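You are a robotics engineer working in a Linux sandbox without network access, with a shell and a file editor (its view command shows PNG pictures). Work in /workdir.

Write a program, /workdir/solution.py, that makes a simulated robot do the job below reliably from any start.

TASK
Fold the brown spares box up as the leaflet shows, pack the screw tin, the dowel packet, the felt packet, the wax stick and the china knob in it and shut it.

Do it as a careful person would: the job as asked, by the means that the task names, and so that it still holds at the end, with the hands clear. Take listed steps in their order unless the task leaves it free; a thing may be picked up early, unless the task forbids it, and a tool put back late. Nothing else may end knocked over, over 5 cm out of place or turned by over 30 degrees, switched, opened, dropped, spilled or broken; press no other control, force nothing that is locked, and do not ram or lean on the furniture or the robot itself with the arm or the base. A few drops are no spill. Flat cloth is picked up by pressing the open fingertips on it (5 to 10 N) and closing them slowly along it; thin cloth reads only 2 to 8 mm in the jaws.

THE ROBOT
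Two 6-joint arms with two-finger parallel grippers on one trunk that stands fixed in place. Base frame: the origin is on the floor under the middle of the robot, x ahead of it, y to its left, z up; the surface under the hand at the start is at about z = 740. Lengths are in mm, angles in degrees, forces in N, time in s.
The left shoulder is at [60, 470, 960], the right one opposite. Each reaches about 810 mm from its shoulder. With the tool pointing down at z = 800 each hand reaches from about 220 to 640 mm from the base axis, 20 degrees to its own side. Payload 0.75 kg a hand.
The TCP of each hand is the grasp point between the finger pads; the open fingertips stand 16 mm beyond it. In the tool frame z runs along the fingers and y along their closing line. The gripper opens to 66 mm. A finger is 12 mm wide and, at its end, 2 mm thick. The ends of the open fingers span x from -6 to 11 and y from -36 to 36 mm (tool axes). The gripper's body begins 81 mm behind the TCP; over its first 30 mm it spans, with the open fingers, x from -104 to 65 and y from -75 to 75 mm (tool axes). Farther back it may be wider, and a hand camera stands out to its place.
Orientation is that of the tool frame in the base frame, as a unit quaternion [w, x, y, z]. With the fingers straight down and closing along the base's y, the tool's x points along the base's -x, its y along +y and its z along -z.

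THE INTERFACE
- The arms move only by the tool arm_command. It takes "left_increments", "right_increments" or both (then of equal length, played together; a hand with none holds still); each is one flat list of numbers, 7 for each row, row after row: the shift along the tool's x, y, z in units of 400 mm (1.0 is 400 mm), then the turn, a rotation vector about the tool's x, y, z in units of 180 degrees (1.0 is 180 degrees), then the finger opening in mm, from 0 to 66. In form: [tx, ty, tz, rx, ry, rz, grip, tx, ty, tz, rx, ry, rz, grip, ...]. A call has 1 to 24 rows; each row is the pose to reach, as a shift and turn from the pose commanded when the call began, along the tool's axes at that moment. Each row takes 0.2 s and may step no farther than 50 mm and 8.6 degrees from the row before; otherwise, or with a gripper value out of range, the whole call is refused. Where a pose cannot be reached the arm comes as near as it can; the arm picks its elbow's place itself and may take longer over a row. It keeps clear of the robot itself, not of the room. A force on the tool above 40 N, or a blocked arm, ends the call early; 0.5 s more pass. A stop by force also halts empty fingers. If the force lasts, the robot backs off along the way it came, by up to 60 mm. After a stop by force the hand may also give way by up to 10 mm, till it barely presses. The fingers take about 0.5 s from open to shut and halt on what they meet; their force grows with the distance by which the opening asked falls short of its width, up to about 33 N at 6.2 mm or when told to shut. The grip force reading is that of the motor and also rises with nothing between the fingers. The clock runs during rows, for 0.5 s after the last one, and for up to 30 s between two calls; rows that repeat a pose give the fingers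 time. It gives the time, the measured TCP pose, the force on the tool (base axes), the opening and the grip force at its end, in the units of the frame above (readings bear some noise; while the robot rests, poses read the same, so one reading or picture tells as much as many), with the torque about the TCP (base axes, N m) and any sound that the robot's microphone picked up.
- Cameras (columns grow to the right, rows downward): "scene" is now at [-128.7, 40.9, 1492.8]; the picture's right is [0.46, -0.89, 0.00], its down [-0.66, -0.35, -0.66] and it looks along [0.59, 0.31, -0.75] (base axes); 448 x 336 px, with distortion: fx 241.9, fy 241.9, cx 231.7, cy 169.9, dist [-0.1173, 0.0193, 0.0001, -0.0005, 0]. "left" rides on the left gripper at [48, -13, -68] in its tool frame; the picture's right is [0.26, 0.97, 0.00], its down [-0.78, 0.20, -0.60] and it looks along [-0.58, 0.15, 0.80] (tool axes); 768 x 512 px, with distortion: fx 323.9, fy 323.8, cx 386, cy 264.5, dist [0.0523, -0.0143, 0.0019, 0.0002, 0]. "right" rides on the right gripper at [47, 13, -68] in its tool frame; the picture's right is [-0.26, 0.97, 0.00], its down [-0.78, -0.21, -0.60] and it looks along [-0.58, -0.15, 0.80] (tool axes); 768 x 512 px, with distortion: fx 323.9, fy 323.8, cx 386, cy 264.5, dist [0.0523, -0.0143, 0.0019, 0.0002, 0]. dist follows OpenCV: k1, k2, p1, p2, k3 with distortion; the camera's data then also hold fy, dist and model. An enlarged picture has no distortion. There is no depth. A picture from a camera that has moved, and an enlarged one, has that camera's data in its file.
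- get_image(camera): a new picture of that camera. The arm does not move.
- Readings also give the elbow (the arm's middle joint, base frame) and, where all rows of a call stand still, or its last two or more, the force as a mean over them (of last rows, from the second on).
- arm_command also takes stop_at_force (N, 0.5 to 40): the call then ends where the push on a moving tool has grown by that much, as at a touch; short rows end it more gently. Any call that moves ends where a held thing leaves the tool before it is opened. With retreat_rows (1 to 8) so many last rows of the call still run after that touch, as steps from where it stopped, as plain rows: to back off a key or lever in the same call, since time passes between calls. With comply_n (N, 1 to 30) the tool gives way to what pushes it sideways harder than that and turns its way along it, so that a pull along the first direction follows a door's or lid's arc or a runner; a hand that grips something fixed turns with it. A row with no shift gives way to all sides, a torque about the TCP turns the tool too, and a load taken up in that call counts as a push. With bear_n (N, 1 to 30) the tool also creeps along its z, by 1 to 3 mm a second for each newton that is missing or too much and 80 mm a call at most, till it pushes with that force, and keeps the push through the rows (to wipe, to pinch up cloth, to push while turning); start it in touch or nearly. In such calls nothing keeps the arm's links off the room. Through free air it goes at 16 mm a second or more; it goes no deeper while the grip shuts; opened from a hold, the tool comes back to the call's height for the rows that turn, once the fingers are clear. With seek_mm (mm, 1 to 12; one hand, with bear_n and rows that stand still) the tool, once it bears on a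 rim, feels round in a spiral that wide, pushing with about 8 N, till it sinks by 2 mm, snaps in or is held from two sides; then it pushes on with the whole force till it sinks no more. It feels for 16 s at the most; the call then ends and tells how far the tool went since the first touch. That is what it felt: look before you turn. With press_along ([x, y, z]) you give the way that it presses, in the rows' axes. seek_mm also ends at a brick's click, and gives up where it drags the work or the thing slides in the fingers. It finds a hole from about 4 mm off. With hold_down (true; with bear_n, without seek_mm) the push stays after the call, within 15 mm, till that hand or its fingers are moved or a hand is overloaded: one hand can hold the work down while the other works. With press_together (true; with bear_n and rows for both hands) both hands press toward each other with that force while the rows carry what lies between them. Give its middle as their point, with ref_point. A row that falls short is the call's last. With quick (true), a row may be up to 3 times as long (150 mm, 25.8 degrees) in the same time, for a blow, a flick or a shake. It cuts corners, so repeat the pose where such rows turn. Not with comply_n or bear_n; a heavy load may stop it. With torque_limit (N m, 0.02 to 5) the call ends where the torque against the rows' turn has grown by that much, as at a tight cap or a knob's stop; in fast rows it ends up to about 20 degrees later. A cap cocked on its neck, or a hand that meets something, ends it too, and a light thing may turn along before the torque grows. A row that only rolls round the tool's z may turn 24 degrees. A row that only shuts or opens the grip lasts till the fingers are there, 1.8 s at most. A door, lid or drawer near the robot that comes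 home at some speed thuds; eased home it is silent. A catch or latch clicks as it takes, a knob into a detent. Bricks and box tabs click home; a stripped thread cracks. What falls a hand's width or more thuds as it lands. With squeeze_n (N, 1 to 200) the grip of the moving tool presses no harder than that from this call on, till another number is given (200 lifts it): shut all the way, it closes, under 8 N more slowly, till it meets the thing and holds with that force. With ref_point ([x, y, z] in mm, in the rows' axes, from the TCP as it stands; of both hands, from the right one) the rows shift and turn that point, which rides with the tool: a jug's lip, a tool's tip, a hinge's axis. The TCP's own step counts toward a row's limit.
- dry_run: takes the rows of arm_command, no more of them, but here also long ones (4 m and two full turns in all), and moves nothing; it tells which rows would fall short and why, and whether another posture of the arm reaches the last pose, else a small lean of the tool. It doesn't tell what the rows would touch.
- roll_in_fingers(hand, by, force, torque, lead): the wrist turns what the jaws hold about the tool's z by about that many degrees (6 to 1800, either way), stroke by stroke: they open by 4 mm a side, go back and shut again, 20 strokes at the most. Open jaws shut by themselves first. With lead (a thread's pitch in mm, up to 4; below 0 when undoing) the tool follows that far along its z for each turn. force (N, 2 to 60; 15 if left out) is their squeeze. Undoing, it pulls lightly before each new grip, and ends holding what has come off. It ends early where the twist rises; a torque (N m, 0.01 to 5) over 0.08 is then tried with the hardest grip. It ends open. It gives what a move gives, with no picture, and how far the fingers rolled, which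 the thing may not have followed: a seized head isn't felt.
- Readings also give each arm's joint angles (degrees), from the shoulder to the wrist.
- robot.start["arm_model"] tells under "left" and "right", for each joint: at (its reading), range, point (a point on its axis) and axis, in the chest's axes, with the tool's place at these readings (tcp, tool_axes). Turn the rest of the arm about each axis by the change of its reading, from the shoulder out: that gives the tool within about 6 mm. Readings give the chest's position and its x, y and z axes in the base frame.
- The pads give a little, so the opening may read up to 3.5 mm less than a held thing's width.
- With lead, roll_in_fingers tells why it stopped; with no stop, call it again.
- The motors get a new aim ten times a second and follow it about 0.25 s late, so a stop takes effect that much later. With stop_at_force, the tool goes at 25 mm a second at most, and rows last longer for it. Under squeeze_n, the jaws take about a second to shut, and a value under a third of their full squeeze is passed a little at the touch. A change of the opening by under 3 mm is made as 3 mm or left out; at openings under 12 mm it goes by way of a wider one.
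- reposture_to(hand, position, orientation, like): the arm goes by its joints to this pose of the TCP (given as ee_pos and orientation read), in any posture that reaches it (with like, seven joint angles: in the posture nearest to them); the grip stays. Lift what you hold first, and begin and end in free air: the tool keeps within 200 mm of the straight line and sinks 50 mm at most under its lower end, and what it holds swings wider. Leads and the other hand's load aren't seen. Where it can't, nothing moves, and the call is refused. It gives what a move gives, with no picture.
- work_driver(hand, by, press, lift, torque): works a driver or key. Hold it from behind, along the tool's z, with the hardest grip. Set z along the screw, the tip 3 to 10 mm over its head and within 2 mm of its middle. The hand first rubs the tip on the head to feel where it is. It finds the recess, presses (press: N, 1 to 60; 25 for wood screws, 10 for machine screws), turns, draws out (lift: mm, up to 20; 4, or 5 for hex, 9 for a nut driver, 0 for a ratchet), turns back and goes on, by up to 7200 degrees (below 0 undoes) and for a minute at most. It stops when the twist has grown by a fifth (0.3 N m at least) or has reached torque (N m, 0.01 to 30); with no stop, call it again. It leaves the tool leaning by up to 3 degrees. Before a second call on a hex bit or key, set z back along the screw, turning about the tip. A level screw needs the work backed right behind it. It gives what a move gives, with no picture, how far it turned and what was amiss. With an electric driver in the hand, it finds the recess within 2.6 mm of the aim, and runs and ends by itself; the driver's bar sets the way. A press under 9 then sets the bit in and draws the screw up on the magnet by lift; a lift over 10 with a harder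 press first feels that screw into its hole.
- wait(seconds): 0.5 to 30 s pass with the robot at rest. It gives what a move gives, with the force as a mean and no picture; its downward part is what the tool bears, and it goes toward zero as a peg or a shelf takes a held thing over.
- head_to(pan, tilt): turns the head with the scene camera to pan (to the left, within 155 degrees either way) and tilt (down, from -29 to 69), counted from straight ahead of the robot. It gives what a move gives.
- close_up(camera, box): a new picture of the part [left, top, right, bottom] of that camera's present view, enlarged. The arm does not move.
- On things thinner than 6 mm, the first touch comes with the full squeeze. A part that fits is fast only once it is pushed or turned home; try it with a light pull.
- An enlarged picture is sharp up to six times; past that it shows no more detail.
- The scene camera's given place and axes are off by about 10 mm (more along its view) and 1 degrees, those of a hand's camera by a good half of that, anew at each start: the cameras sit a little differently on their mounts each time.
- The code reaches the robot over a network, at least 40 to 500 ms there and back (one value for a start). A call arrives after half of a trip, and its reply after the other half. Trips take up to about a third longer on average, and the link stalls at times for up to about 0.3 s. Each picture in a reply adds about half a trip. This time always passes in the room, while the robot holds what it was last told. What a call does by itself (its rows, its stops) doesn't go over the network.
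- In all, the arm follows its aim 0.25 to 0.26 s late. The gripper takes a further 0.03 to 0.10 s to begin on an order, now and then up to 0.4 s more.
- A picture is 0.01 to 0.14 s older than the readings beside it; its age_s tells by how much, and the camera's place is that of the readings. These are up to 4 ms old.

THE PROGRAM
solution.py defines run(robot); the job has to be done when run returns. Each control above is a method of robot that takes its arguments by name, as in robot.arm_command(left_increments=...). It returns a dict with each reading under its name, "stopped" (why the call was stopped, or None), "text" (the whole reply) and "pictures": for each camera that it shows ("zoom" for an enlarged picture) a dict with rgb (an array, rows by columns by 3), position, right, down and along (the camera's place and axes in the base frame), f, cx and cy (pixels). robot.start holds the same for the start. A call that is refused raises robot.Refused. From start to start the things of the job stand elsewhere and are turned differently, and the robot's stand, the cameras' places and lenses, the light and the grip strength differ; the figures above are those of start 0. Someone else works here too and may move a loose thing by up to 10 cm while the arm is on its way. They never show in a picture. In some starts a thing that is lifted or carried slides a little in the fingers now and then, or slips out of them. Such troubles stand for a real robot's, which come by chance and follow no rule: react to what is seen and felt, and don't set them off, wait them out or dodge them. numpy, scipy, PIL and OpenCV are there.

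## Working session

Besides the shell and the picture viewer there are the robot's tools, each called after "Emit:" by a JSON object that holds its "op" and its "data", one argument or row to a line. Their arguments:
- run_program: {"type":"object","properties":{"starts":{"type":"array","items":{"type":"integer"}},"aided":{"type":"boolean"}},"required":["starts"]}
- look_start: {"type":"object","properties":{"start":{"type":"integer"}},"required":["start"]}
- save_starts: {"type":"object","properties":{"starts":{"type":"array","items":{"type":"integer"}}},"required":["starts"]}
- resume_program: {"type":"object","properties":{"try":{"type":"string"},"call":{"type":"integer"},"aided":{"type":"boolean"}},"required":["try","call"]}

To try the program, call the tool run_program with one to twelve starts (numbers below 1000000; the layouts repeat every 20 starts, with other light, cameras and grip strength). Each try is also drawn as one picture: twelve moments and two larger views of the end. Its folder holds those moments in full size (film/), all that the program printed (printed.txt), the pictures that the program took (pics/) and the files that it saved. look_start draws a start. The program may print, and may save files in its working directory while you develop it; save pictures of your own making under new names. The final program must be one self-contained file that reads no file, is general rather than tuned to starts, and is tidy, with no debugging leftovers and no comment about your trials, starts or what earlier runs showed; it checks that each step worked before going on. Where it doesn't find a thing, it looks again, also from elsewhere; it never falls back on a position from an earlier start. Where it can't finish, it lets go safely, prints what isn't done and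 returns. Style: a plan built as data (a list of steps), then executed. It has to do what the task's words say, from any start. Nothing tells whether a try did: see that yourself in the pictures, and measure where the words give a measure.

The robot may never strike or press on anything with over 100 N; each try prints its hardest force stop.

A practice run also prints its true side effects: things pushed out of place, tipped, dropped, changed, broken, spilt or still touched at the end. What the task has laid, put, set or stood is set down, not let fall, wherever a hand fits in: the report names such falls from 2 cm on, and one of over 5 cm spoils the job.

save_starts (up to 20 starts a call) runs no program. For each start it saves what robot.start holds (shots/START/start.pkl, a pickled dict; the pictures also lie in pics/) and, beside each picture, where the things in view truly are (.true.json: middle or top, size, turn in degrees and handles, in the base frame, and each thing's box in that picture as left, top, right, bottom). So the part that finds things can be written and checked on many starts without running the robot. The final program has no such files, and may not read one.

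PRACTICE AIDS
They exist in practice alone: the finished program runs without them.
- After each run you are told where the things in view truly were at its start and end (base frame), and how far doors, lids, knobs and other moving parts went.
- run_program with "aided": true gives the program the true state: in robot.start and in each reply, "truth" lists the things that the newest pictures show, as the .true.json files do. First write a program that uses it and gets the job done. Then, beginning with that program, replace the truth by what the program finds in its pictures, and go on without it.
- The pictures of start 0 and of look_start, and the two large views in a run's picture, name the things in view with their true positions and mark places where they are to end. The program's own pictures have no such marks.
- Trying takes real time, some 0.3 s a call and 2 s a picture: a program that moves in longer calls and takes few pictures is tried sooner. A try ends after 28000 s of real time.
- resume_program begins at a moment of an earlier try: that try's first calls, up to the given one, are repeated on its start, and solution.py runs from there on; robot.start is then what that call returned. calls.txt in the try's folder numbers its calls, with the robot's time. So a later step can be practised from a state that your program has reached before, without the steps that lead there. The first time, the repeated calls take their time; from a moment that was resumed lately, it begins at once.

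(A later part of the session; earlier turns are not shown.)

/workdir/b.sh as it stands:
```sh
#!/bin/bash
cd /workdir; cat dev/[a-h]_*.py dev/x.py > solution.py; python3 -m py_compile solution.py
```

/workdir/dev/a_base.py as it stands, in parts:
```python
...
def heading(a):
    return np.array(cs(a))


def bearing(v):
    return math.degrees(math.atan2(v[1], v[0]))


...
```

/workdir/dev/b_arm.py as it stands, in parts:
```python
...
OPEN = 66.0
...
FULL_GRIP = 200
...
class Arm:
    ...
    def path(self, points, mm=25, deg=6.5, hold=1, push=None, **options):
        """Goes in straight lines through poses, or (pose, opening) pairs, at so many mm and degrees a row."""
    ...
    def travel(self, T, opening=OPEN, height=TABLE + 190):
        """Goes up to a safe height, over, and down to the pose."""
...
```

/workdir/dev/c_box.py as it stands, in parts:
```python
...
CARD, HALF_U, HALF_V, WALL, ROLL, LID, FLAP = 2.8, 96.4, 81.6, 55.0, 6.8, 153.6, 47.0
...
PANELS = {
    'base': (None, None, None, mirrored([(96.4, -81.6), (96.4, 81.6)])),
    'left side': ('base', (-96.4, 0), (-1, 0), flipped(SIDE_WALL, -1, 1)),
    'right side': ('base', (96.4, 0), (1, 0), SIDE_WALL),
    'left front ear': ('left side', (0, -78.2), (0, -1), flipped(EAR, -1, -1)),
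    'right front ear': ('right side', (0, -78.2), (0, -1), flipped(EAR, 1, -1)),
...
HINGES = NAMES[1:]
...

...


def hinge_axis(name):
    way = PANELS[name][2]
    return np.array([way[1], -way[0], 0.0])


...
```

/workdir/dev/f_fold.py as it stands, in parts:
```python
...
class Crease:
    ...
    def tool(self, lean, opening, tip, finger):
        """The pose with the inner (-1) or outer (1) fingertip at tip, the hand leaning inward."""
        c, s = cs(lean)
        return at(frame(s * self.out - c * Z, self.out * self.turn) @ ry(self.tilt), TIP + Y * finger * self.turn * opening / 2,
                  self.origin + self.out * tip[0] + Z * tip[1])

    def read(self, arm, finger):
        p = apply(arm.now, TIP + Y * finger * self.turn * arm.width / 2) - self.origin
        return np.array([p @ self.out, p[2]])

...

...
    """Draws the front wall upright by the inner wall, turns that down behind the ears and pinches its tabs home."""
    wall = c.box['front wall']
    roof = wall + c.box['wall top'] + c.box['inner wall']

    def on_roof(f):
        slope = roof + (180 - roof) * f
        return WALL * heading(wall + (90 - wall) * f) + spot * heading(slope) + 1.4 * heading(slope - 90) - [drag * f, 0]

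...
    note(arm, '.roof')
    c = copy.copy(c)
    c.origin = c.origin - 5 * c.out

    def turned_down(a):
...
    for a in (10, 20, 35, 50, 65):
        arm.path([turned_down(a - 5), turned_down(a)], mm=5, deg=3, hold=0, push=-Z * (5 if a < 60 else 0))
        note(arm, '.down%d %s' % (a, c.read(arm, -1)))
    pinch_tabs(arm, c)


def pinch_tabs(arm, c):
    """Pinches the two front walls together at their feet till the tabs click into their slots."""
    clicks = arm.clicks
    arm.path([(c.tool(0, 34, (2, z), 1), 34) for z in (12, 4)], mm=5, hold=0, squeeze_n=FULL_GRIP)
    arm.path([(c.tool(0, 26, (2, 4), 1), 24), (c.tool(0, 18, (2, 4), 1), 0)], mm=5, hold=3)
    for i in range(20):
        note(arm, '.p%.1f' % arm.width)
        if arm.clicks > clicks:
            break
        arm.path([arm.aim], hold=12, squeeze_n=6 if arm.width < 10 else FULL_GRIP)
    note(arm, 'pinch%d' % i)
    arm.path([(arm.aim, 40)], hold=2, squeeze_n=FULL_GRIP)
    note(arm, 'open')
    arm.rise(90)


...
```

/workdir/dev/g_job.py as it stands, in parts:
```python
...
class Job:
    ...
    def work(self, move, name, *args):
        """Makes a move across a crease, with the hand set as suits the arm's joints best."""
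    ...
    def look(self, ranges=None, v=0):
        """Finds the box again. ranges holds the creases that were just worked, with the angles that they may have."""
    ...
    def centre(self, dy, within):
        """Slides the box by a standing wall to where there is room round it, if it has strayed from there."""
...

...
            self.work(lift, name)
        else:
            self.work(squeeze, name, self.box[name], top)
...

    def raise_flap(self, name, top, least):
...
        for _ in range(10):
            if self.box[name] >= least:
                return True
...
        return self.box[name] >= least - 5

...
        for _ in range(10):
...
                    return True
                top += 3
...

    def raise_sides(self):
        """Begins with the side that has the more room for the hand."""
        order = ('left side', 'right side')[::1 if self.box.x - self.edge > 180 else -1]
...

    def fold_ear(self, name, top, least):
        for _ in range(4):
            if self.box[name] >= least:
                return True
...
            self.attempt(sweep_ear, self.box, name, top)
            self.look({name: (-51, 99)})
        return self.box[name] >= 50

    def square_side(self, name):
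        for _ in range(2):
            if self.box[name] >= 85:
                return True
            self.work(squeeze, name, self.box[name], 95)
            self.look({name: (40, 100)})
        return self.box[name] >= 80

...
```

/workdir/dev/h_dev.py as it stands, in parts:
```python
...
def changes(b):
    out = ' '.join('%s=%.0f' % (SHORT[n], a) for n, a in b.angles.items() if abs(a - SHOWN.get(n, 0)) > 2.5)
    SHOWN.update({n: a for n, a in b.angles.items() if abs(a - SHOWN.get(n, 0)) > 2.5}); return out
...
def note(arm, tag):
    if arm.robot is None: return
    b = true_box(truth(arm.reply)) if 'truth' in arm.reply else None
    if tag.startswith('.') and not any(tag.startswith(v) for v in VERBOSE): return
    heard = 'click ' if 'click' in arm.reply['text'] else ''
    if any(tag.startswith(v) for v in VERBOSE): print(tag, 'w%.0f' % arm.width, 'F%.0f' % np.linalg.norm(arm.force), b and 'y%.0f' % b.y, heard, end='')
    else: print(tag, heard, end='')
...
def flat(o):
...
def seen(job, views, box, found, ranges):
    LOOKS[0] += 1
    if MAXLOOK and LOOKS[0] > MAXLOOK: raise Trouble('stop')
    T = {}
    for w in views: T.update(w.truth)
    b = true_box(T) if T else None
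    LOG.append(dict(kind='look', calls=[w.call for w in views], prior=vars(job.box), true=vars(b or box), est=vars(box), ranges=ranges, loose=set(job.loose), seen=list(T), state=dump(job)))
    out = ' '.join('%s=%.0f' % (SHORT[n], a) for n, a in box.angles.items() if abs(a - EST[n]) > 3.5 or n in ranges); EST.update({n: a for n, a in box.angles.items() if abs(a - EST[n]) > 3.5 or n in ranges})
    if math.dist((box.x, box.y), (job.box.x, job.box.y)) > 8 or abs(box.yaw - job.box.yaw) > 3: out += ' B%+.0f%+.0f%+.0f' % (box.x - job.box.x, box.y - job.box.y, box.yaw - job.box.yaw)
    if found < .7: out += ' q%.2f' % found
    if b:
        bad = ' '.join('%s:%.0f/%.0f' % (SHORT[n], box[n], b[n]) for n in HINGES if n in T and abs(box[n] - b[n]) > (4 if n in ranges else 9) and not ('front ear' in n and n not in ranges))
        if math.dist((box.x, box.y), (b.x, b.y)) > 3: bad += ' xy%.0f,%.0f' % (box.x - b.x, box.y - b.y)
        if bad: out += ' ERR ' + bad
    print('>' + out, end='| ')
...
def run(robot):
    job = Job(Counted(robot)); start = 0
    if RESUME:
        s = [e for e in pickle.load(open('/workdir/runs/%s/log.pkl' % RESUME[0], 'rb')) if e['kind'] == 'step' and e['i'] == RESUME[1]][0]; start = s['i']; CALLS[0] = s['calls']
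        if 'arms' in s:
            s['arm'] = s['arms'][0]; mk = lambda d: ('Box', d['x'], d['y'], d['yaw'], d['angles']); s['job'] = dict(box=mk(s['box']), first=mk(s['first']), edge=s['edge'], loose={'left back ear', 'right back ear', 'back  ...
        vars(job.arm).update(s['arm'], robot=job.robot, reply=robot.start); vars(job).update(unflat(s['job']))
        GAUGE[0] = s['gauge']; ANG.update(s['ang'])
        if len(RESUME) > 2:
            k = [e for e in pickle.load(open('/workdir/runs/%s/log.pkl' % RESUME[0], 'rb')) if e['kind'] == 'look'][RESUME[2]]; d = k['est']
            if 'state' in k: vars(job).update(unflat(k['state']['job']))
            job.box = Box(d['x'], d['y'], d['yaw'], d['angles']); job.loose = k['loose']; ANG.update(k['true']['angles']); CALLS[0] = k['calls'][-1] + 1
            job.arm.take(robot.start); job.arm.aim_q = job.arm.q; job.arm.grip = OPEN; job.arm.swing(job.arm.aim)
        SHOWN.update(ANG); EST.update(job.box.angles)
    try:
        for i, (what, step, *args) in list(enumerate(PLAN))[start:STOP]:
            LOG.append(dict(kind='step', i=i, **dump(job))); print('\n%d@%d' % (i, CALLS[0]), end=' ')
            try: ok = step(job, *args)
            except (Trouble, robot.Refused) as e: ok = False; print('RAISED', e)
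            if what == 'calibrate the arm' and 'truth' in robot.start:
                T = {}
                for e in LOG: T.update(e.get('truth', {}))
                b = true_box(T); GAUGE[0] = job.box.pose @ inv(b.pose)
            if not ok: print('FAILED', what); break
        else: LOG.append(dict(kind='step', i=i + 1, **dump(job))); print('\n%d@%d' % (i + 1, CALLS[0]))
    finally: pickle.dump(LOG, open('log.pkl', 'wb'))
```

```bash
cd /workdir && python3 - <<'E'
s=open('dev/f_fold.py').read()
a=s.index("def roll_over"); b=s.index("def pinch_tabs")
s=s[:a]+'''def roll_over(arm, c, spot=42, drag=10):
    """Draws the front wall upright by the inner wall, turns that down behind the ears and pinches its tabs home."""
    wall = c.box['front wall']
    roof = wall + c.box['wall top'] + c.box['inner wall']

    def on_roof(f):
        slope = roof + (180 - roof) * f
        return WALL * heading(wall + (90 - wall) * f) + spot * heading(slope) + 1.4 * heading(slope - 90) - [drag * f, 0]

    def drawing(f):
        opening = np.interp(f, (.5, .8, 1), (OPEN, 61, 53))
        return c.tool(-22, opening, on_roof(f), -1), opening
    arm.travel(c.tool(-22, OPEN, on_roof(0) + [10, 20], -1))
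    arm.path([c.tool(-22, OPEN, on_roof(0) + [2, 3], -1)], mm=5, squeeze_n=FULL_GRIP)
    arm.path([drawing(f) for f in np.linspace(0, 1, 9)], mm=5, deg=3, hold=2)
    note(arm, '.roof')
    c = copy.copy(c)
    c.origin = c.origin - 5 * c.out

    def turned_down(a):
        tip = np.array([-ROLL, WALL]) + 40 * heading(180 + a) + 1.4 * heading(90 + a)
        span = np.array([2.2, min(36, tip[1])]) - tip
        return c.tool(bearing(span), np.linalg.norm(span), tip, -1), np.linalg.norm(span)
    for a in (10, 20, 35, 50, 65):
        arm.path([turned_down(a - 5), turned_down(a)], mm=5, deg=3, hold=0, push=-Z * (5 if a < 60 else 0))
        note(arm, '.down%d %s' % (a, c.read(arm, -1)))
    pinch_tabs(arm, c)


'''+s[b:]
open('dev/f_fold.py','w').write(s)
s=open('dev/g_job.py').read()
a=s.index("    def raise_flap"); b=s.index("    def fold_ear")
s=s[:a]+'''    def bend(self, name, top):
        """Starts a flat panel, or folds a raised one toward top, and sees how far it has sprung back."""
        start = self.box[name]
        self.centre(-50 if 'lid' in name else 20, 12 if start < 7 and 'left' in name else 30)
        if start < 7:
            self.work(lift, name)
        else:
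            self.work(squeeze, name, self.box[name], top)
        if 'side' in name and start > 40:
            self.loose |= set(ears_of(name))
        self.look({name: (-3, min(100, 42 + 1.5 * start))}, 190 if 'lid' in name else 0)

    def raise_flap(self, name, top, least):
        """Bends a panel over and over till it stays at the least angle."""
        for _ in range(10):
            if self.box[name] >= least:
                return True
            self.bend(name, top + 5 * (self.box[name] > least - 9))
        return self.box[name] >= least - 5

    def raise_side(self, name):
        """A side will stand upright once it has been folded so far that its ears have been bent back a little."""
        top = 156 if 'left' in name else 161
        for _ in range(10):
            if self.box[name] > 76:
                if self.box[name] > 91 or np.mean([self.box[ear] for ear in ears_of(name)]) < -12.5:
                    return True
                top += 3
            self.bend(name, top)
        return self.box[name] > 80

    def raise_sides(self):
        """Begins with the side that has the more room for the hand."""
        order = ('left side', 'right side')[::1 if self.box.x - self.edge > 180 else -1]
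        return all(map(self.raise_side, order)) and self.centre(20, 20)

'''+s[b:]
s=s.replace("self.centre(10, 35)","self.centre(20, 35)")
s=s.replace("""            if self.box[name] >= 87:""","""            if self.box[name] >= 85:""")
open('dev/g_job.py','w').write(s)
s=open('dev/c_box.py').read()
s=s.replace("def hinge_axis","""def ears_of(side):
    return [name for name in HINGES if PANELS[name][0] == side]


def hinge_axis""")
open('dev/c_box.py','w').write(s)
s=open('dev/h_dev.py').read()
s=s.replace("    if b and VERBOSE: print('(%s)' % changes(b), end=' ')","    if b and VERBOSE and (any(tag.startswith(v) for v in VERBOSE) or tag[:4] in ('sq15', 'sq16', 'sq11', 'pinc')): print('(%s)' % changes(b), end=' ')")
s=s.replace("print('\\n ', tag, 'w%.0f' % arm.width, 'F', arm.force.round().astype(int), b and 'B %.0f %.0f %.0f' % (b.x, b.y, b.yaw), heard, end=' ')","print(tag, 'w%.0f' % arm.width, 'F%.0f' % np.linalg.norm(arm.force), b and 'y%.0f' % b.y, heard, end='')")
s=s.replace("abs(box[n] - b[n]) > (4 if n in ranges else 9))","abs(box[n] - b[n]) > (4 if n in ranges else 9) and not ('front ear' in n and n not in ranges))")
open('dev/h_dev.py','w').write(s)
E
sed -i "s/note(arm, 'e%.0f' % (edge - n))/note(arm, '.e%.0f' % (edge - n))/; s/note(arm, 'lifted')/note(arm, 'L')/" dev/f_fold.py
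echo "RESUME=None; STOP=None; VERBOSE=['.roof','.down2','.down5']" > dev/x.py; ./b.sh
```

```text
(no output)
```

Emit:
{"op": "run_program", "data": {
  "starts": [18,8,6,17],
  "aided": true
}}

```text
start 18: the program ran to its end; ended at 2586 s after 1791 calls; force stops 1, the hardest at 40 N; side effects: none; picture: runs/096_start18/film.png
truly, at the start (base frame, mm): brown spares box middle [489.0, 378.0, 741.0], turned 15.0 degrees; screw tin middle [372.0, -31.0, 753.0], turned 68.0 degrees; brown spares box inside top [489.0, 379.0, 743.0], turned 15.0 degrees; dowel packet middle [466.0, -43.0, 753.0], turned 74.0 degrees; felt packet middle [406.0, 47.0, 752.0], turned 60.0 degrees; wax stick middle [510.0, 65.0, 752.0], turned 63.0 degrees; china knob middle [433.0, 120.0, 756.0], turned 68.0 degrees; flat grey tray middle [446.0, 29.0, 745.0], turned 68.0 degrees; brown spares box left side middle [369.0, 346.0, 741.0], turned to 0.0 degrees (shut 90.0, open 0.0); brown spares box left front ear middle [397.0, 242.0, 741.0], turned to -0.0 degrees (shut 90.0, open 0.0); brown spares box front wall middle [517.0, 272.0, 741.0], turned to -0.0 degrees (shut 90.0, open 0.0); brown spares box left back ear middle [342.0, 450.0, 741.0], turned to 0.0 degrees (shut 90.0, open 0.0); brown spares box wall top middle [525.0, 242.0, 741.0], turned to -0.0 degrees (shut 90.0, open 0.0); brown spares box back wall middle [461.0, 483.0, 741.0], turned to -0.0 degrees (shut 90.0, open 0.0); brown spares box inner wall middle [533.0, 213.0, 741.0], turned to -0.0 degrees (shut 90.0, open 0.0); brown spares box right side middle [609.0, 410.0, 741.0], turned to 0.0 degrees (shut 90.0, open 0.0)
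truly, at the end (base frame, mm): brown spares box back wall middle [448.0, 481.0, 769.0], turned to 87.7 degrees (shut 90.0, open 0.0); brown spares box left lid wing middle [354.0, 404.0, 775.0], turned to 88.2 degrees (shut 90.0, open 0.0); brown spares box lid middle [447.0, 406.0, 796.0], turned to 92.8 degrees (shut 90.0, open 0.0); brown spares box left side middle [350.0, 400.0, 769.0], turned to 89.4 degrees (shut 90.0, open 0.0); brown spares box wall top middle [446.0, 320.0, 797.0], turned to 86.9 degrees (shut 90.0, open 0.0); brown spares box lid flap middle [446.0, 328.0, 772.0], turned to 87.0 degrees (shut 90.0, open 0.0); brown spares box right lid wing middle [540.0, 401.0, 775.0], turned to 88.1 degrees (shut 90.0, open 0.0); brown spares box inner wall middle [446.0, 324.0, 770.0], turned to 92.3 degrees (shut 90.0, open 0.0); brown spares box front wall middle [446.0, 317.0, 769.0], turned to 89.5 degrees (shut 90.0, open 0.0); brown spares box right side middle [544.0, 397.0, 769.0], turned to 89.4 degrees (shut 90.0, open 0.0)
truly, parts that move: brown spares box left side turns from 90 (shut) to 0 (open) degrees: 0 at the start, 0 to 149.6 on the way, 89.4 at the end; brown spares box left front ear turns from 90 (shut) to 0 (open) degrees: -0 at the start, -39.6 to 150.2 on the way, 89.6 at the end; brown spares box front wall turns from 90 (shut) to 0 (open) degrees: -0 at the start, -0.1 to 109.9 on the way, 89.5 at the end; brown spares box left back ear turns from 90 (shut) to 0 (open) degrees: 0 at the start, -39.9 to 140 on the way, 89.6 at the end; brown spares box wall top turns from 90 (shut) to 0 (open) degrees: -0 at the start, -0 to 150.2 on the way, 86.9 at the end; brown spares box back wall turns from 90 (shut) to 0 (open) degrees: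 -0 at the start, -0.6 to 87.7 on the way, 87.7 at the end; brown spares box inner wall turns from 90 (shut) to 0 (open) degrees: -0 at the start, -2.8 to 103.5 on the way, 92.3 at the end; brown spares box right side turns from 90 (shut) to 0 (open) degrees: 0 at the start, 0 to 150.7 on the way, 89.4 at the end

0@0 
1@1 calibrated 0.97 
2@56 L >ls=21| sq75 >ls=42| [t0 m14]sq122 >ls=69| >| sq155 (ls=150 lfe=-36 lbe=-36) >ls=88 lfe=-18 lbe=-18 B+19+0+1| [t0 m10]L >rs=12| sq64 >rs=27 B-14+2-1| sq85 >rs=47 B-9+1-0| [t5 m25]sq158 (ls=87 rs=144 lfe=-18 rfe=-15 lbe=-18 rbe=-16) >rs=82 B-13+1-1| [t5 m25]sq163 (rs=151 rfe=-36 rbe=-36) >rs=90 rfe=-15 rbe=-15 B-19+1-1| >| 
3@391 ear144 >ls=78 lbe=80| 
4@427 ear148 >rs=80 rbe=82| 
5@462 ear137 >lfe=81| 
6@497 ear142 >rfe=82| 
7@532 L >wt=11 B-2+10-1| sq58 >wt=18 B-2+12-0| sq67 >wt=26| sq79 >wt=39| >| sq121 >wt=66| sq150 (ls=79 rs=81 lfe=92 rfe=92 lbe=79 rbe=80 wt=150 iw=7) >wt=87| 
8@744 L >fw=18 B-1+11-1| sq70 >fw=35| sq115 (lfe=118 rfe=122 fw=94 wt=70 iw=0) >lfe=69 fw=52 wt=73 B+0+18-1| >lfe=93| sq120 >ls=70 rs=73 lfe=98 rbe=74 fw=58 B+0+19-1| 
9@896 Trying again: stopped in row 2 (left hand): the force on the tool passed its limit at 40 N (the readings are from after the stop); the commanded pose is now the measured one
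>ls=84 lfe=88 rfe=89 rbe=81| sq94 >ls=85| 
10@949 sq94 >ls=89 rs=90| 
11@977 .roof w53 F4 y432 (ls=89 rs=89 lfe=97 rfe=92 fw=80 wt=96) .down20 [-47.8  46.4] w49 F18 y433 (ls=92 rfe=89 fw=83 wt=85 iw=28) .down50 [-35.4  22.8] w36 F4 y429 (lfe=90 fw=88 wt=97 iw=46) pinch3 click (wt=81 iw=99) open >fw=90 wt=90 iw=90| press 
12@1011 >| L >lf=-0| L >lf=11| sq71 >lf=37| sq121 >lf=71| 
13@1172 >| L >llw=-0| L >llw=5| L >llw=27 B+9-5-4| sq122 >llw=68 B+9-1-1| [t0 m8]sq150 (wt=95 iw=85 llw=157 lf=70) >llw=88| 
14@1369 [t0 m4]L >rlw=5| [t0 m7]L >rbe=76 rlw=30 B-12-3+3| sq121 >rbe=80 rlw=68| sq149 >rlw=88| 
15@1514 >| 
16@1535 [t0 m4]tipped >bw=29 ld=6| 
17@1560 sc0.9 do1.0 fe1.0 wa0.7 ERR287 ch1.0 tr0.8 
18@1572 sc0.9 held48 sc1.0 
19@1596 rim2.6 do0.9 fe1.0 wa0.9 ERR315 ch0.9 tr0.9 do1.0 held33 do1.0 
20@1641 fe1.0 held39 fe1.0 
21@1664 wa0.3 ERR310 wa0.0 ERR313 wa0.5 ERR9 wa0.5 held22 wa1.0 
22@1709 ch0.9 held29 ch1.0 
23@1732 rim2.6 tr0.9 
24@1753 >rbe=84| b55 b90 l45 over flap in shut >bw=86 ld=88 lf=88 ERR ld:88/93| 
25@1790 
26@1791

start 8: the program ran to its end; ended at 2786 s after 1814 calls; force stops 1, the hardest at 44 N; side effects: none; picture: runs/096_start8/film.png
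truly, at the start (base frame, mm): brown spares box middle [398.0, 423.0, 741.0], turned -24.0 degrees; screw tin middle [463.0, 124.0, 753.0], turned -100.0 degrees; brown spares box inside top [399.0, 424.0, 743.0], turned -24.0 degrees; dowel packet middle [368.0, 116.0, 753.0], turned -94.0 degrees; felt packet middle [446.0, 41.0, 752.0], turned -108.0 degrees; wax stick middle [348.0, 2.0, 752.0], turned -105.0 degrees; china knob middle [434.0, -36.0, 756.0], turned -100.0 degrees; flat grey tray middle [403.0, 51.0, 745.0], turned -100.0 degrees; brown spares box front wall middle [353.0, 323.0, 741.0], turned to -0.0 degrees (shut 90.0, open 0.0); brown spares box wall top middle [341.0, 295.0, 741.0], turned to -0.0 degrees (shut 90.0, open 0.0); brown spares box inner wall middle [328.0, 267.0, 741.0], turned to -0.0 degrees (shut 90.0, open 0.0); brown spares box left front ear middle [241.0, 375.0, 741.0], turned to -0.0 degrees (shut 90.0, open 0.0); brown spares box right front ear middle [467.0, 274.0, 741.0], turned to -0.0 degrees (shut 90.0, open 0.0); brown spares box left side middle [285.0, 473.0, 741.0], turned to 0.0 degrees (shut 90.0, open 0.0); brown spares box right side middle [511.0, 372.0, 741.0], turned to 0.0 degrees (shut 90.0, open 0.0); brown spares box back wall middle [443.0, 522.0, 741.0], turned to -0.0 degrees (shut 90.0, open 0.0)
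truly, at the end (base frame, mm): brown spares box lid middle [399.0, 448.0, 796.0], turned to 92.4 degrees (shut 90.0, open 0.0); brown spares box back wall middle [398.0, 523.0, 769.0], turned to 87.7 degrees (shut 90.0, open 0.0); brown spares box left lid wing middle [306.0, 443.0, 775.0], turned to 89.1 degrees (shut 90.0, open 0.0); brown spares box left side middle [302.0, 439.0, 769.0], turned to 89.3 degrees (shut 90.0, open 0.0); brown spares box wall top middle [400.0, 362.0, 797.0], turned to 87.5 degrees (shut 90.0, open 0.0); brown spares box right lid wing middle [491.0, 446.0, 775.0], turned to 89.2 degrees (shut 90.0, open 0.0); brown spares box lid flap middle [400.0, 370.0, 773.0], turned to 87.4 degrees (shut 90.0, open 0.0); brown spares box right side middle [496.0, 442.0, 769.0], turned to 89.3 degrees (shut 90.0, open 0.0); brown spares box inner wall middle [400.0, 366.0, 770.0], turned to 91.8 degrees (shut 90.0, open 0.0); brown spares box front wall middle [400.0, 359.0, 769.0], turned to 89.5 degrees (shut 90.0, open 0.0)
truly, parts that move: brown spares box front wall turns from 90 (shut) to 0 (open) degrees: -0 at the start, -0.5 to 111.4 on the way, 89.5 at the end; brown spares box wall top turns from 90 (shut) to 0 (open) degrees: -0 at the start, -0 to 142.7 on the way, 87.5 at the end; brown spares box inner wall turns from 90 (shut) to 0 (open) degrees: -0 at the start, -0 to 109 on the way, 91.8 at the end; brown spares box left front ear turns from 90 (shut) to 0 (open) degrees: -0 at the start, -51.2 to 149.4 on the way, 89.6 at the end; brown spares box right front ear turns from 90 (shut) to 0 (open) degrees: -0 at the start, -34.6 to 149.7 on the way, 89.6 at the end; brown spares box left side turns from 90 (shut) to 0 (open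) degrees: 0 at the start, 0 to 152.6 on the way, 89.3 at the end; brown spares box right side turns from 90 (shut) to 0 (open) degrees: 0 at the start, 0 to 150.3 on the way, 89.3 at the end; brown spares box back wall turns from 90 (shut) to 0 (open) degrees: -0 at the start, -3 to 90.7 on the way, 87.7 at the end

0@0 
1@1 calibrated 0.95 
2@62 L >rs=16 B-12+6-1| sq69 >rs=33 B-11+5-1| sq122 >rs=70| >| [t10 m25]sq161 (rs=147 rfe=-24 rbe=-24) >rs=86 rfe=-7 rbe=-8 B-19+2-0| [t10 m21]sq163 (rs=150 rfe=-35 rbe=-35) >rs=90 rfe=-15 rbe=-15 B-16-0-0| >| [t0 m14]L Trying again: stopped in row 1 (left hand): the force on the tool passed its limit at 44 N (the readings are from after the stop); the commanded pose is now the measured one
>ls=14| sq66 >ls=33| sq121 >ls=70| sq156 (ls=153 rs=88 lfe=-51 rfe=-14 lbe=-51 rbe=-15) >ls=87 lfe=-24 lbe=-24 B+11+0+1| >| 
3@429 ear137 >lbe=57 B+35-13+11| >| ear149 >ls=80 lbe=82| 
4@518 ear148 >rs=82 rbe=82| 
5@554 ear134 >lfe=77| 
6@589 ear142 >rfe=81| 
7@624 L >wt=12 B+1+12-1| sq60 >wt=19 B-1+11-0| sq69 >wt=30 ERR wt:30/22| [t0 m15]>| sq83 >wt=45 ERR wt:45/37 iw:-0/9| sq122 >wt=69 ERR wt:69/61 iw:-0/9| sq150 (ls=80 rs=81 lfe=92 rfe=92 lbe=81 rbe=80 wt=143 iw=16) >wt=89 ERR wt:89/81 iw:-0/9| 
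8@835 L >fw=2 B+1+16-1 ERR iw:-0/10| L >lfe=72 fw=20 B+1+12-1 ERR iw:-0/9| > ERR iw:-0/9| sq73 >lfe=76 fw=33 wt=84 ERR wt:84/75| sq115 (rs=78 lfe=115 rfe=115 fw=94 wt=59 iw=8) >lfe=90 fw=51 wt=75 B+0+19-1 ERR wt:75/66| sq120 >ls=70 rs=74 lfe=105 rfe=85 fw=62 wt=71 B+2+14-1| 
9@1026 sq95 >ls=85 lfe=98 rfe=90| sq95 >ls=87| 
10@1081 sq95 >rs=90 lfe=89| 
11@1109 .roof w53 F3 y480 (ls=89 rs=89 lfe=93 rfe=89 fw=78 wt=91) .down20 [-46.9  40.1] w48 F11 y479 (ls=92 fw=82 wt=76 iw=46) .down50 [-34.3  23.2] w36 F2 y474 (lfe=90 fw=88 wt=97) pinch19 (wt=78 iw=102) open click >fw=90 wt=90 iw=90| press 
12@1161 >| L >lf=15 B+3-10+0| sq77 >lf=41| sq121 >lf=69| 
13@1284 >| L >llw=28| sq122 >llw=70| sq149 >llw=89| 
14@1406 L >rlw=7| L >rlw=33| sq121 >rlw=71| sq150 (wt=95 iw=84 llw=89 rlw=155 lf=69) >rlw=90| 
15@1548 >| 
16@1569 [t0 m3]tipped >bw=35 ld=0 lf=66 ERR ld:0/6| 
17@1594 sc1.0 do1.0 fe1.0 wa0.5 ERR329 ch0.7 tr0.6 sc1.0 do1.0 fe1.0 wa0.9 ch0.7 tr0.6 
18@1614 sc0.9 held48 sc0.9 
19@1638 do0.9 held33 do1.0 
20@1662 fe1.0 held39 fe1.0 
21@1686 wa0.9 held22 wa0.9 
22@1710 rim2.6 ch0.9 tr0.8 ch0.7 held30 ch1.0 
23@1755 rim2.6 tr0.7 
24@1776 >ld=4| b55 b90 l45 over flap in shut >bw=86 ld=88 lf=88 ERR ld:88/92| 
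25@1813 
26@1814

start 6: the program ran to its end; ended at 2784 s after 1817 calls; force stops 1, the hardest at 44 N; side effects: none; picture: runs/096_start6/film.png
truly, at the start (base frame, mm): brown spares box middle [484.0, 311.0, 741.0], turned 5.0 degrees; screw tin middle [525.0, -54.0, 753.0], turned 179.0 degrees; brown spares box inside top [484.0, 313.0, 743.0], turned 5.0 degrees; dowel packet middle [502.0, 39.0, 753.0], turned -175.0 degrees; felt packet middle [440.0, -50.0, 752.0], turned 171.0 degrees; wax stick middle [386.0, 41.0, 752.0], turned 174.0 degrees; china knob middle [362.0, -51.0, 756.0], turned 179.0 degrees; flat grey tray middle [443.0, -6.0, 745.0], turned 179.0 degrees; brown spares box left side middle [360.0, 300.0, 741.0], turned to 0.0 degrees (shut 90.0, open 0.0); brown spares box left front ear middle [370.0, 193.0, 741.0], turned to -0.0 degrees (shut 90.0, open 0.0); brown spares box left back ear middle [351.0, 407.0, 741.0], turned to 0.0 degrees (shut 90.0, open 0.0); brown spares box front wall middle [494.0, 202.0, 741.0], turned to -0.0 degrees (shut 90.0, open 0.0); brown spares box inner wall middle [500.0, 141.0, 741.0], turned to -0.0 degrees (shut 90.0, open 0.0); brown spares box back wall middle [474.0, 420.0, 741.0], turned to -0.0 degrees (shut 90.0, open 0.0); brown spares box wall top middle [497.0, 171.0, 741.0], turned to -0.0 degrees (shut 90.0, open 0.0); brown spares box left lid wing middle [351.0, 517.0, 741.0], turned to 0.0 degrees (shut 90.0, open 0.0)
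truly, at the end (base frame, mm): brown spares box back wall middle [444.0, 411.0, 769.0], turned to 87.7 degrees (shut 90.0, open 0.0); brown spares box lid middle [444.0, 335.0, 797.0], turned to 92.0 degrees (shut 90.0, open 0.0); brown spares box left lid wing middle [351.0, 332.0, 776.0], turned to 88.0 degrees (shut 90.0, open 0.0); brown spares box left side middle [347.0, 328.0, 769.0], turned to 89.3 degrees (shut 90.0, open 0.0); brown spares box right lid wing middle [536.0, 332.0, 776.0], turned to 89.7 degrees (shut 90.0, open 0.0); brown spares box wall top middle [444.0, 250.0, 797.0], turned to 87.9 degrees (shut 90.0, open 0.0); brown spares box right side middle [541.0, 328.0, 769.0], turned to 89.3 degrees (shut 90.0, open 0.0); brown spares box lid flap middle [444.0, 258.0, 774.0], turned to 87.8 degrees (shut 90.0, open 0.0)
truly, parts that move: brown spares box left side turns from 90 (shut) to 0 (open) degrees: 0 at the start, 0 to 157.2 on the way, 89.3 at the end; brown spares box left front ear turns from 90 (shut) to 0 (open) degrees: -0 at the start, -66.7 to 153.2 on the way, 89.6 at the end; brown spares box left back ear turns from 90 (shut) to 0 (open) degrees: 0 at the start, -66.6 to 147.5 on the way, 89.5 at the end; brown spares box front wall turns from 90 (shut) to 0 (open) degrees: -0 at the start, -0.9 to 117 on the way, 89.5 at the end; brown spares box inner wall turns from 90 (shut) to 0 (open) degrees: -0 at the start, -2.6 to 108.2 on the way, 91.3 at the end; brown spares box back wall turns from 90 (shut) to 0 (open) degrees: -0 at the start, -0.6 to 90.7 on the way, 87.7 at the end; brown spares box wall top turns from 90 (shut) to 0 (open) degrees: -0 at the start, -0.2 to 151.4 on the way, 87.9 at the end; brown spares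 box left lid wing turns from 90 (shut) to 0 (open) degrees: 0 at the start, 0 to 154.4 on the way, 88 at the end

0@0 
1@1 calibrated 0.97 
2@51 L >ls=23 B+9+1+1| sq78 >ls=40| [t0 m14]sq122 >ls=65| >ls=69| sq155 (ls=149 lfe=-30 lbe=-30) >ls=87 lfe=-12 lbe=-12 B+15-0+1| [t0 m14]sq159 (ls=157 lfe=-67 lbe=-67) >ls=89 lfe=-32 lbe=-33 B+13+1+1| [t0 m9]L >rs=23 B-9+0-0| sq79 >rs=37 B-9+2-0| sq122 >rs=72| sq161 (ls=91 rs=150 lfe=-34 rfe=-32 lbe=-34 rbe=-33) >rs=89 rfe=-14 rbe=-15 B-15+1-1| 
3@358 Trying again: stopped in row 4 (left hand): the force on the tool passed its limit at 44 N (the readings are from after the stop); the commanded pose is now the measured one
>lbe=4| ear149 >ls=82 lbe=84| 
4@419 ear148 >rs=79 rbe=82| 
5@454 ear127 >ls=89 lfe=68| ear149 >ls=79 lfe=85| 
6@520 ear141 >rfe=83| 
7@556 L >wt=1 B-1+9-0| >| L >wt=13 B-1+8-0| sq61 >wt=18| sq67 >wt=30| sq85 >wt=39 B-2+8-0| >| sq121 >wt=66| sq150 (ls=79 rs=80 lfe=93 rfe=93 lbe=83 rbe=80 wt=151 iw=7) >wt=88| 
8@825 L >fw=20 B-0+10-1| sq73 >fw=29 wt=84| sq86 >fw=47 wt=76| >| sq119 (ls=50 rs=50 lfe=153 rfe=153 fw=117 wt=49 iw=-2) >ls=75 rs=71 lfe=73 rfe=92 fw=63 wt=69 B-0+11-1| 
9@976 sq95 >ls=88 lfe=97| 
10@1004 sq95 >rs=89| 
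11@1033 .roof w53 F4 y353 (ls=92 rs=89 lfe=90 rfe=94 fw=82 wt=94 iw=2) .down20 [-46.2  40.4] w48 F12 y353 (fw=85 wt=86 iw=31) .down50 [-36.1  24. ] w36 F7 y353 (rfe=90 fw=88 wt=98 iw=43) pinch19 (wt=80 iw=101) open click >lfe=90 fw=90 wt=90 iw=90| press 
12@1085 >| L >lf=30 B+2-8+0| sq122 >lf=71| 
13@1178 >| L >llw=21| sq86 >llw=47| sq149 >llw=87| 
14@1298 [t5 m18]L >rlw=-1| [t5 m20]L >rlw=-1| [t5 m21]L >rlw=-0| [t5 m20]L >rlw=-1| [t5 m21]L >rlw=25 B-11-4+2| [t5 m19]sq122 >rlw=70| [t5 m19]sq149 >rlw=91| 
15@1556 >| 
16@1577 [t0 m14]tipped >bw=31 ld=4| 
17@1602 sc1.0 do1.0 fe1.0 wa1.0 ch0.7 tr0.9 
18@1610 rim2.4 sc1.0 do1.0 fe1.0 wa0.5 ch0.9 tr1.0 sc1.0 do1.0 fe1.0 wa0.9 ch0.9 tr0.9 sc1.0 held48 sc1.0 
19@1666 do1.0 held33 do1.0 
20@1689 fe1.0 held39 fe1.0 
21@1712 wa1.0 held22 wa0.9 
22@1735 ch1.0 held29 ch1.0 
23@1758 rim2.4 tr1.0 
24@1779 >| b55 b90 l45 over flap in shut >bw=86 ld=88 lf=88 ERR ld:88/92| 
25@1816 
26@1817

start 17: the program ran to its end; ended at 2411 s after 1670 calls; force stops 0; side effects: none; picture: runs/096_start17/film.png
truly, at the start (base frame, mm): brown spares box middle [413.0, 380.0, 741.0], turned -29.0 degrees; screw tin middle [534.0, 16.0, 753.0], turned -158.0 degrees; brown spares box inside top [414.0, 382.0, 743.0], turned -29.0 degrees; dowel packet middle [476.0, 92.0, 753.0], turned -152.0 degrees; felt packet middle [455.0, -14.0, 752.0], turned -166.0 degrees; wax stick middle [369.0, 48.0, 752.0], turned -163.0 degrees; china knob middle [383.0, -46.0, 756.0], turned -158.0 degrees; brown spares box front wall middle [360.0, 285.0, 741.0], turned to -0.0 degrees (shut 90.0, open 0.0); brown spares box left front ear middle [252.0, 347.0, 741.0], turned to -0.0 degrees (shut 90.0, open 0.0); brown spares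 box wall top middle [344.0, 258.0, 741.0], turned to -0.0 degrees (shut 90.0, open 0.0); brown spares box left side middle [305.0, 441.0, 741.0], turned to 0.0 degrees (shut 90.0, open 0.0); brown spares box inner wall middle [329.0, 231.0, 741.0], turned to -0.0 degrees (shut 90.0, open 0.0); brown spares box right front ear middle [468.0, 225.0, 741.0], turned to -0.0 degrees (shut 90.0, open 0.0); brown spares box back wall middle [467.0, 475.0, 741.0], turned to -0.0 degrees (shut 90.0, open 0.0); brown spares box right side middle [521.0, 319.0, 741.0], turned to 0.0 degrees (shut 90.0, open 0.0); brown spares box left back ear middle [358.0, 535.0, 741.0], turned to 0.0 degrees (shut 90.0, open 0.0)
truly, at the end (base frame, mm): brown spares box back wall middle [395.0, 482.0, 769.0], turned to 88.4 degrees (shut 90.0, open 0.0); brown spares box lid middle [395.0, 406.0, 795.0], turned to 92.4 degrees (shut 90.0, open 0.0); brown spares box left lid wing middle [302.0, 403.0, 774.0], turned to 88.5 degrees (shut 90.0, open 0.0); brown spares box left side middle [298.0, 400.0, 769.0], turned to 89.4 degrees (shut 90.0, open 0.0); brown spares box wall top middle [394.0, 321.0, 796.0], turned to 90.8 degrees (shut 90.0, open 0.0); brown spares box right lid wing middle [487.0, 402.0, 774.0], turned to 89.5 degrees (shut 90.0, open 0.0); brown spares box right side middle [492.0, 399.0, 769.0], turned to 89.4 degrees (shut 90.0, open 0.0); brown spares box lid flap middle [395.0, 329.0, 771.0], turned to 87.5 degrees (shut 90.0, open 0.0); brown spares box inner wall middle [395.0, 325.0, 769.0], turned to 88.5 degrees (shut 90.0, open 0.0); brown spares box front wall middle [394.0, 318.0, 769.0], turned to 89.5 degrees (shut 90.0, open 0.0)
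truly, parts that move: brown spares box front wall turns from 90 (shut) to 0 (open) degrees: -0 at the start, -0.4 to 108.6 on the way, 89.5 at the end; brown spares box left front ear turns from 90 (shut) to 0 (open) degrees: -0 at the start, -50.9 to 147.7 on the way, 89.6 at the end; brown spares box wall top turns from 90 (shut) to 0 (open) degrees: -0 at the start, -0 to 152.9 on the way, 90.8 at the end; brown spares box left side turns from 90 (shut) to 0 (open) degrees: 0 at the start, 0 to 152.8 on the way, 89.4 at the end; brown spares box inner wall turns from 90 (shut) to 0 (open) degrees: -0 at the start, -2.8 to 108.4 on the way, 88.5 at the end; brown spares box right front ear turns from 90 (shut) to 0 (open) degrees: -0 at the start, -32.2 to 147.8 on the way, 89.6 at the end; brown spares box back wall turns from 90 (shut) to 0 (open) degrees: -0 at the start, -1.7 to 91 on the way, 88.4 at the end; brown spares box right side turns from 90 (shut) to 0 (open) degrees: 0 at the start, 0 to 149.6 on the way, 89.4 at the end

0@0 
1@1 calibrated 0.97 
2@60 L >ls=24| sq80 >ls=33| sq122 >ls=70| [t10 m14]>| sq155 (ls=153 lfe=-51 lbe=-51) >ls=87 lfe=-22 lbe=-23| L >rs=4| L >rs=21 B-16+1-1| [t5 m25]sq75 >rs=36 B-18+6-2| [t5 m24]sq121 >rs=68 B-9+3-1| >| [t5 m25]sq161 (ls=87 rs=146 lfe=-22 rfe=-22 lbe=-22 rbe=-22) >rs=86 rfe=-7 rbe=-7 B-19+3-1| [t5 m22]sq164 (rs=150 rfe=-32 rbe=-32) >rs=89 rfe=-14 rbe=-14 B-19+1-1| >| 
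3@467 ear115 >lbe=51 B+9-6+4| ear148 >ls=79 lbe=84| 
4@532 ear149 >rs=79 rbe=82| 
5@567 ear134 >lfe=78| 
6@602 ear142 >rfe=83| 
7@637 L >ls=82 wt=7 B-1+15-1| L >wt=16 B-2+11-1| sq65 >wt=19| >| sq69 >wt=34 B-2+8-1| sq122 >wt=65| sq150 (ls=81 rs=80 lfe=94 rfe=94 lbe=84 rbe=81 wt=152 iw=7) >wt=87| 
8@857 L >fw=23| >| sq76 >lfe=86 fw=40 wt=81| sq115 (ls=62 rs=62 lfe=148 rfe=148 fw=109 wt=64 iw=-1) >ls=71 rs=72 fw=57 wt=72 B-3+13-1| 
9@976 sq94 >ls=85 rfe=86| sq95 >ls=88| 
10@1031 sq94 >rs=90 lfe=90| 
11@1059 .roof w53 F5 y437 (ls=90 rs=90 lfe=97 rfe=96 fw=78 wt=97 iw=3) .down20 [-49.5  47.1] w50 F24 y437 (lfe=100 rfe=99 fw=82 wt=83 iw=29) .down50 [-33.   25.5] w35 F3 y429 (lfe=90 rfe=90 fw=88 wt=96 iw=45) pinch3 click (wt=80 iw=100) open >rfe=90 fw=90 wt=90 iw=90 ERR wt:90/81| press 
12@1093 >| L >lf=28| sq121 >lf=69 B-0-8+0| 
13@1186 >| L >llw=30| sq122 >llw=70| sq150 (wt=95 iw=85 llw=156 lf=68) >llw=88| 
14@1307 L >rlw=29| sq122 >rlw=72| sq150 (llw=88 rlw=156) >rlw=90| 
15@1413 >| 
16@1434 [t0 m6]tipped >bw=32 ld=3 lf=65| 
17@1459 sc1.0 do1.0 fe1.0 wa1.0 ch0.9 tr0.9 
18@1471 rim2.7 sc1.0 do1.0 fe1.0 wa1.0 ch0.8 tr1.0 sc0.9 held48 sc1.0 
19@1516 do1.0 held33 do1.0 
20@1540 fe1.0 held39 fe1.0 
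21@1563 wa1.0 held21 wa0.9 
22@1587 ch1.0 held30 ch0.8 
23@1611 rim2.7 tr1.0 
24@1632 >| b55 b90 l45 over flap in shut >bw=87 ld=87 lf=88 ERR ld:87/92| 
25@1669 
26@1670
```

```bash
cd /workdir; ls; wc -l dev/*.py; cat b.sh; cat dev/x.py
```

```text
__pycache__
b.sh
calls.sh
dev
flat.pkl
flat2.pkl
geo.py
lib.py
mont.py
off.py
old
pics
rect.py
rect2.py
runs
shots
solution.py
start0
t1.py
t10.py
t11.py
t12.py
t13.py
t14.py
t15.py
t16.py
t17.py
t18.py
t19.py
t2.py
t20.py
t21.py
t22.py
t23.py
t24.py
t25.py
t3.py
t4.py
t5.py
t6.py
t7.py
t8.py
t9.py
tab.py
v
zm.sh
   128 dev/a_base.py
    85 dev/aid.py
   118 dev/arm.py
   275 dev/b_arm.py
    49 dev/base.py
    81 dev/box.py
   118 dev/c_box.py
   141 dev/d_see.py
     7 dev/e1.py
   151 dev/e_track.py
   127 dev/e_zparts.py
   306 dev/f_fold.py
   128 dev/f_zpack.py
   218 dev/fold.py
   348 dev/g_job.py
   109 dev/h_dev.py
    50 dev/kin.py
    76 dev/vis.py
     1 dev/x.py
  2516 total
#!/bin/bash
cd /workdir; cat dev/[a-h]_*.py dev/x.py > solution.py; python3 -m py_compile solution.py
RESUME=None; STOP=None; VERBOSE=['.roof','.down2','.down5']
```

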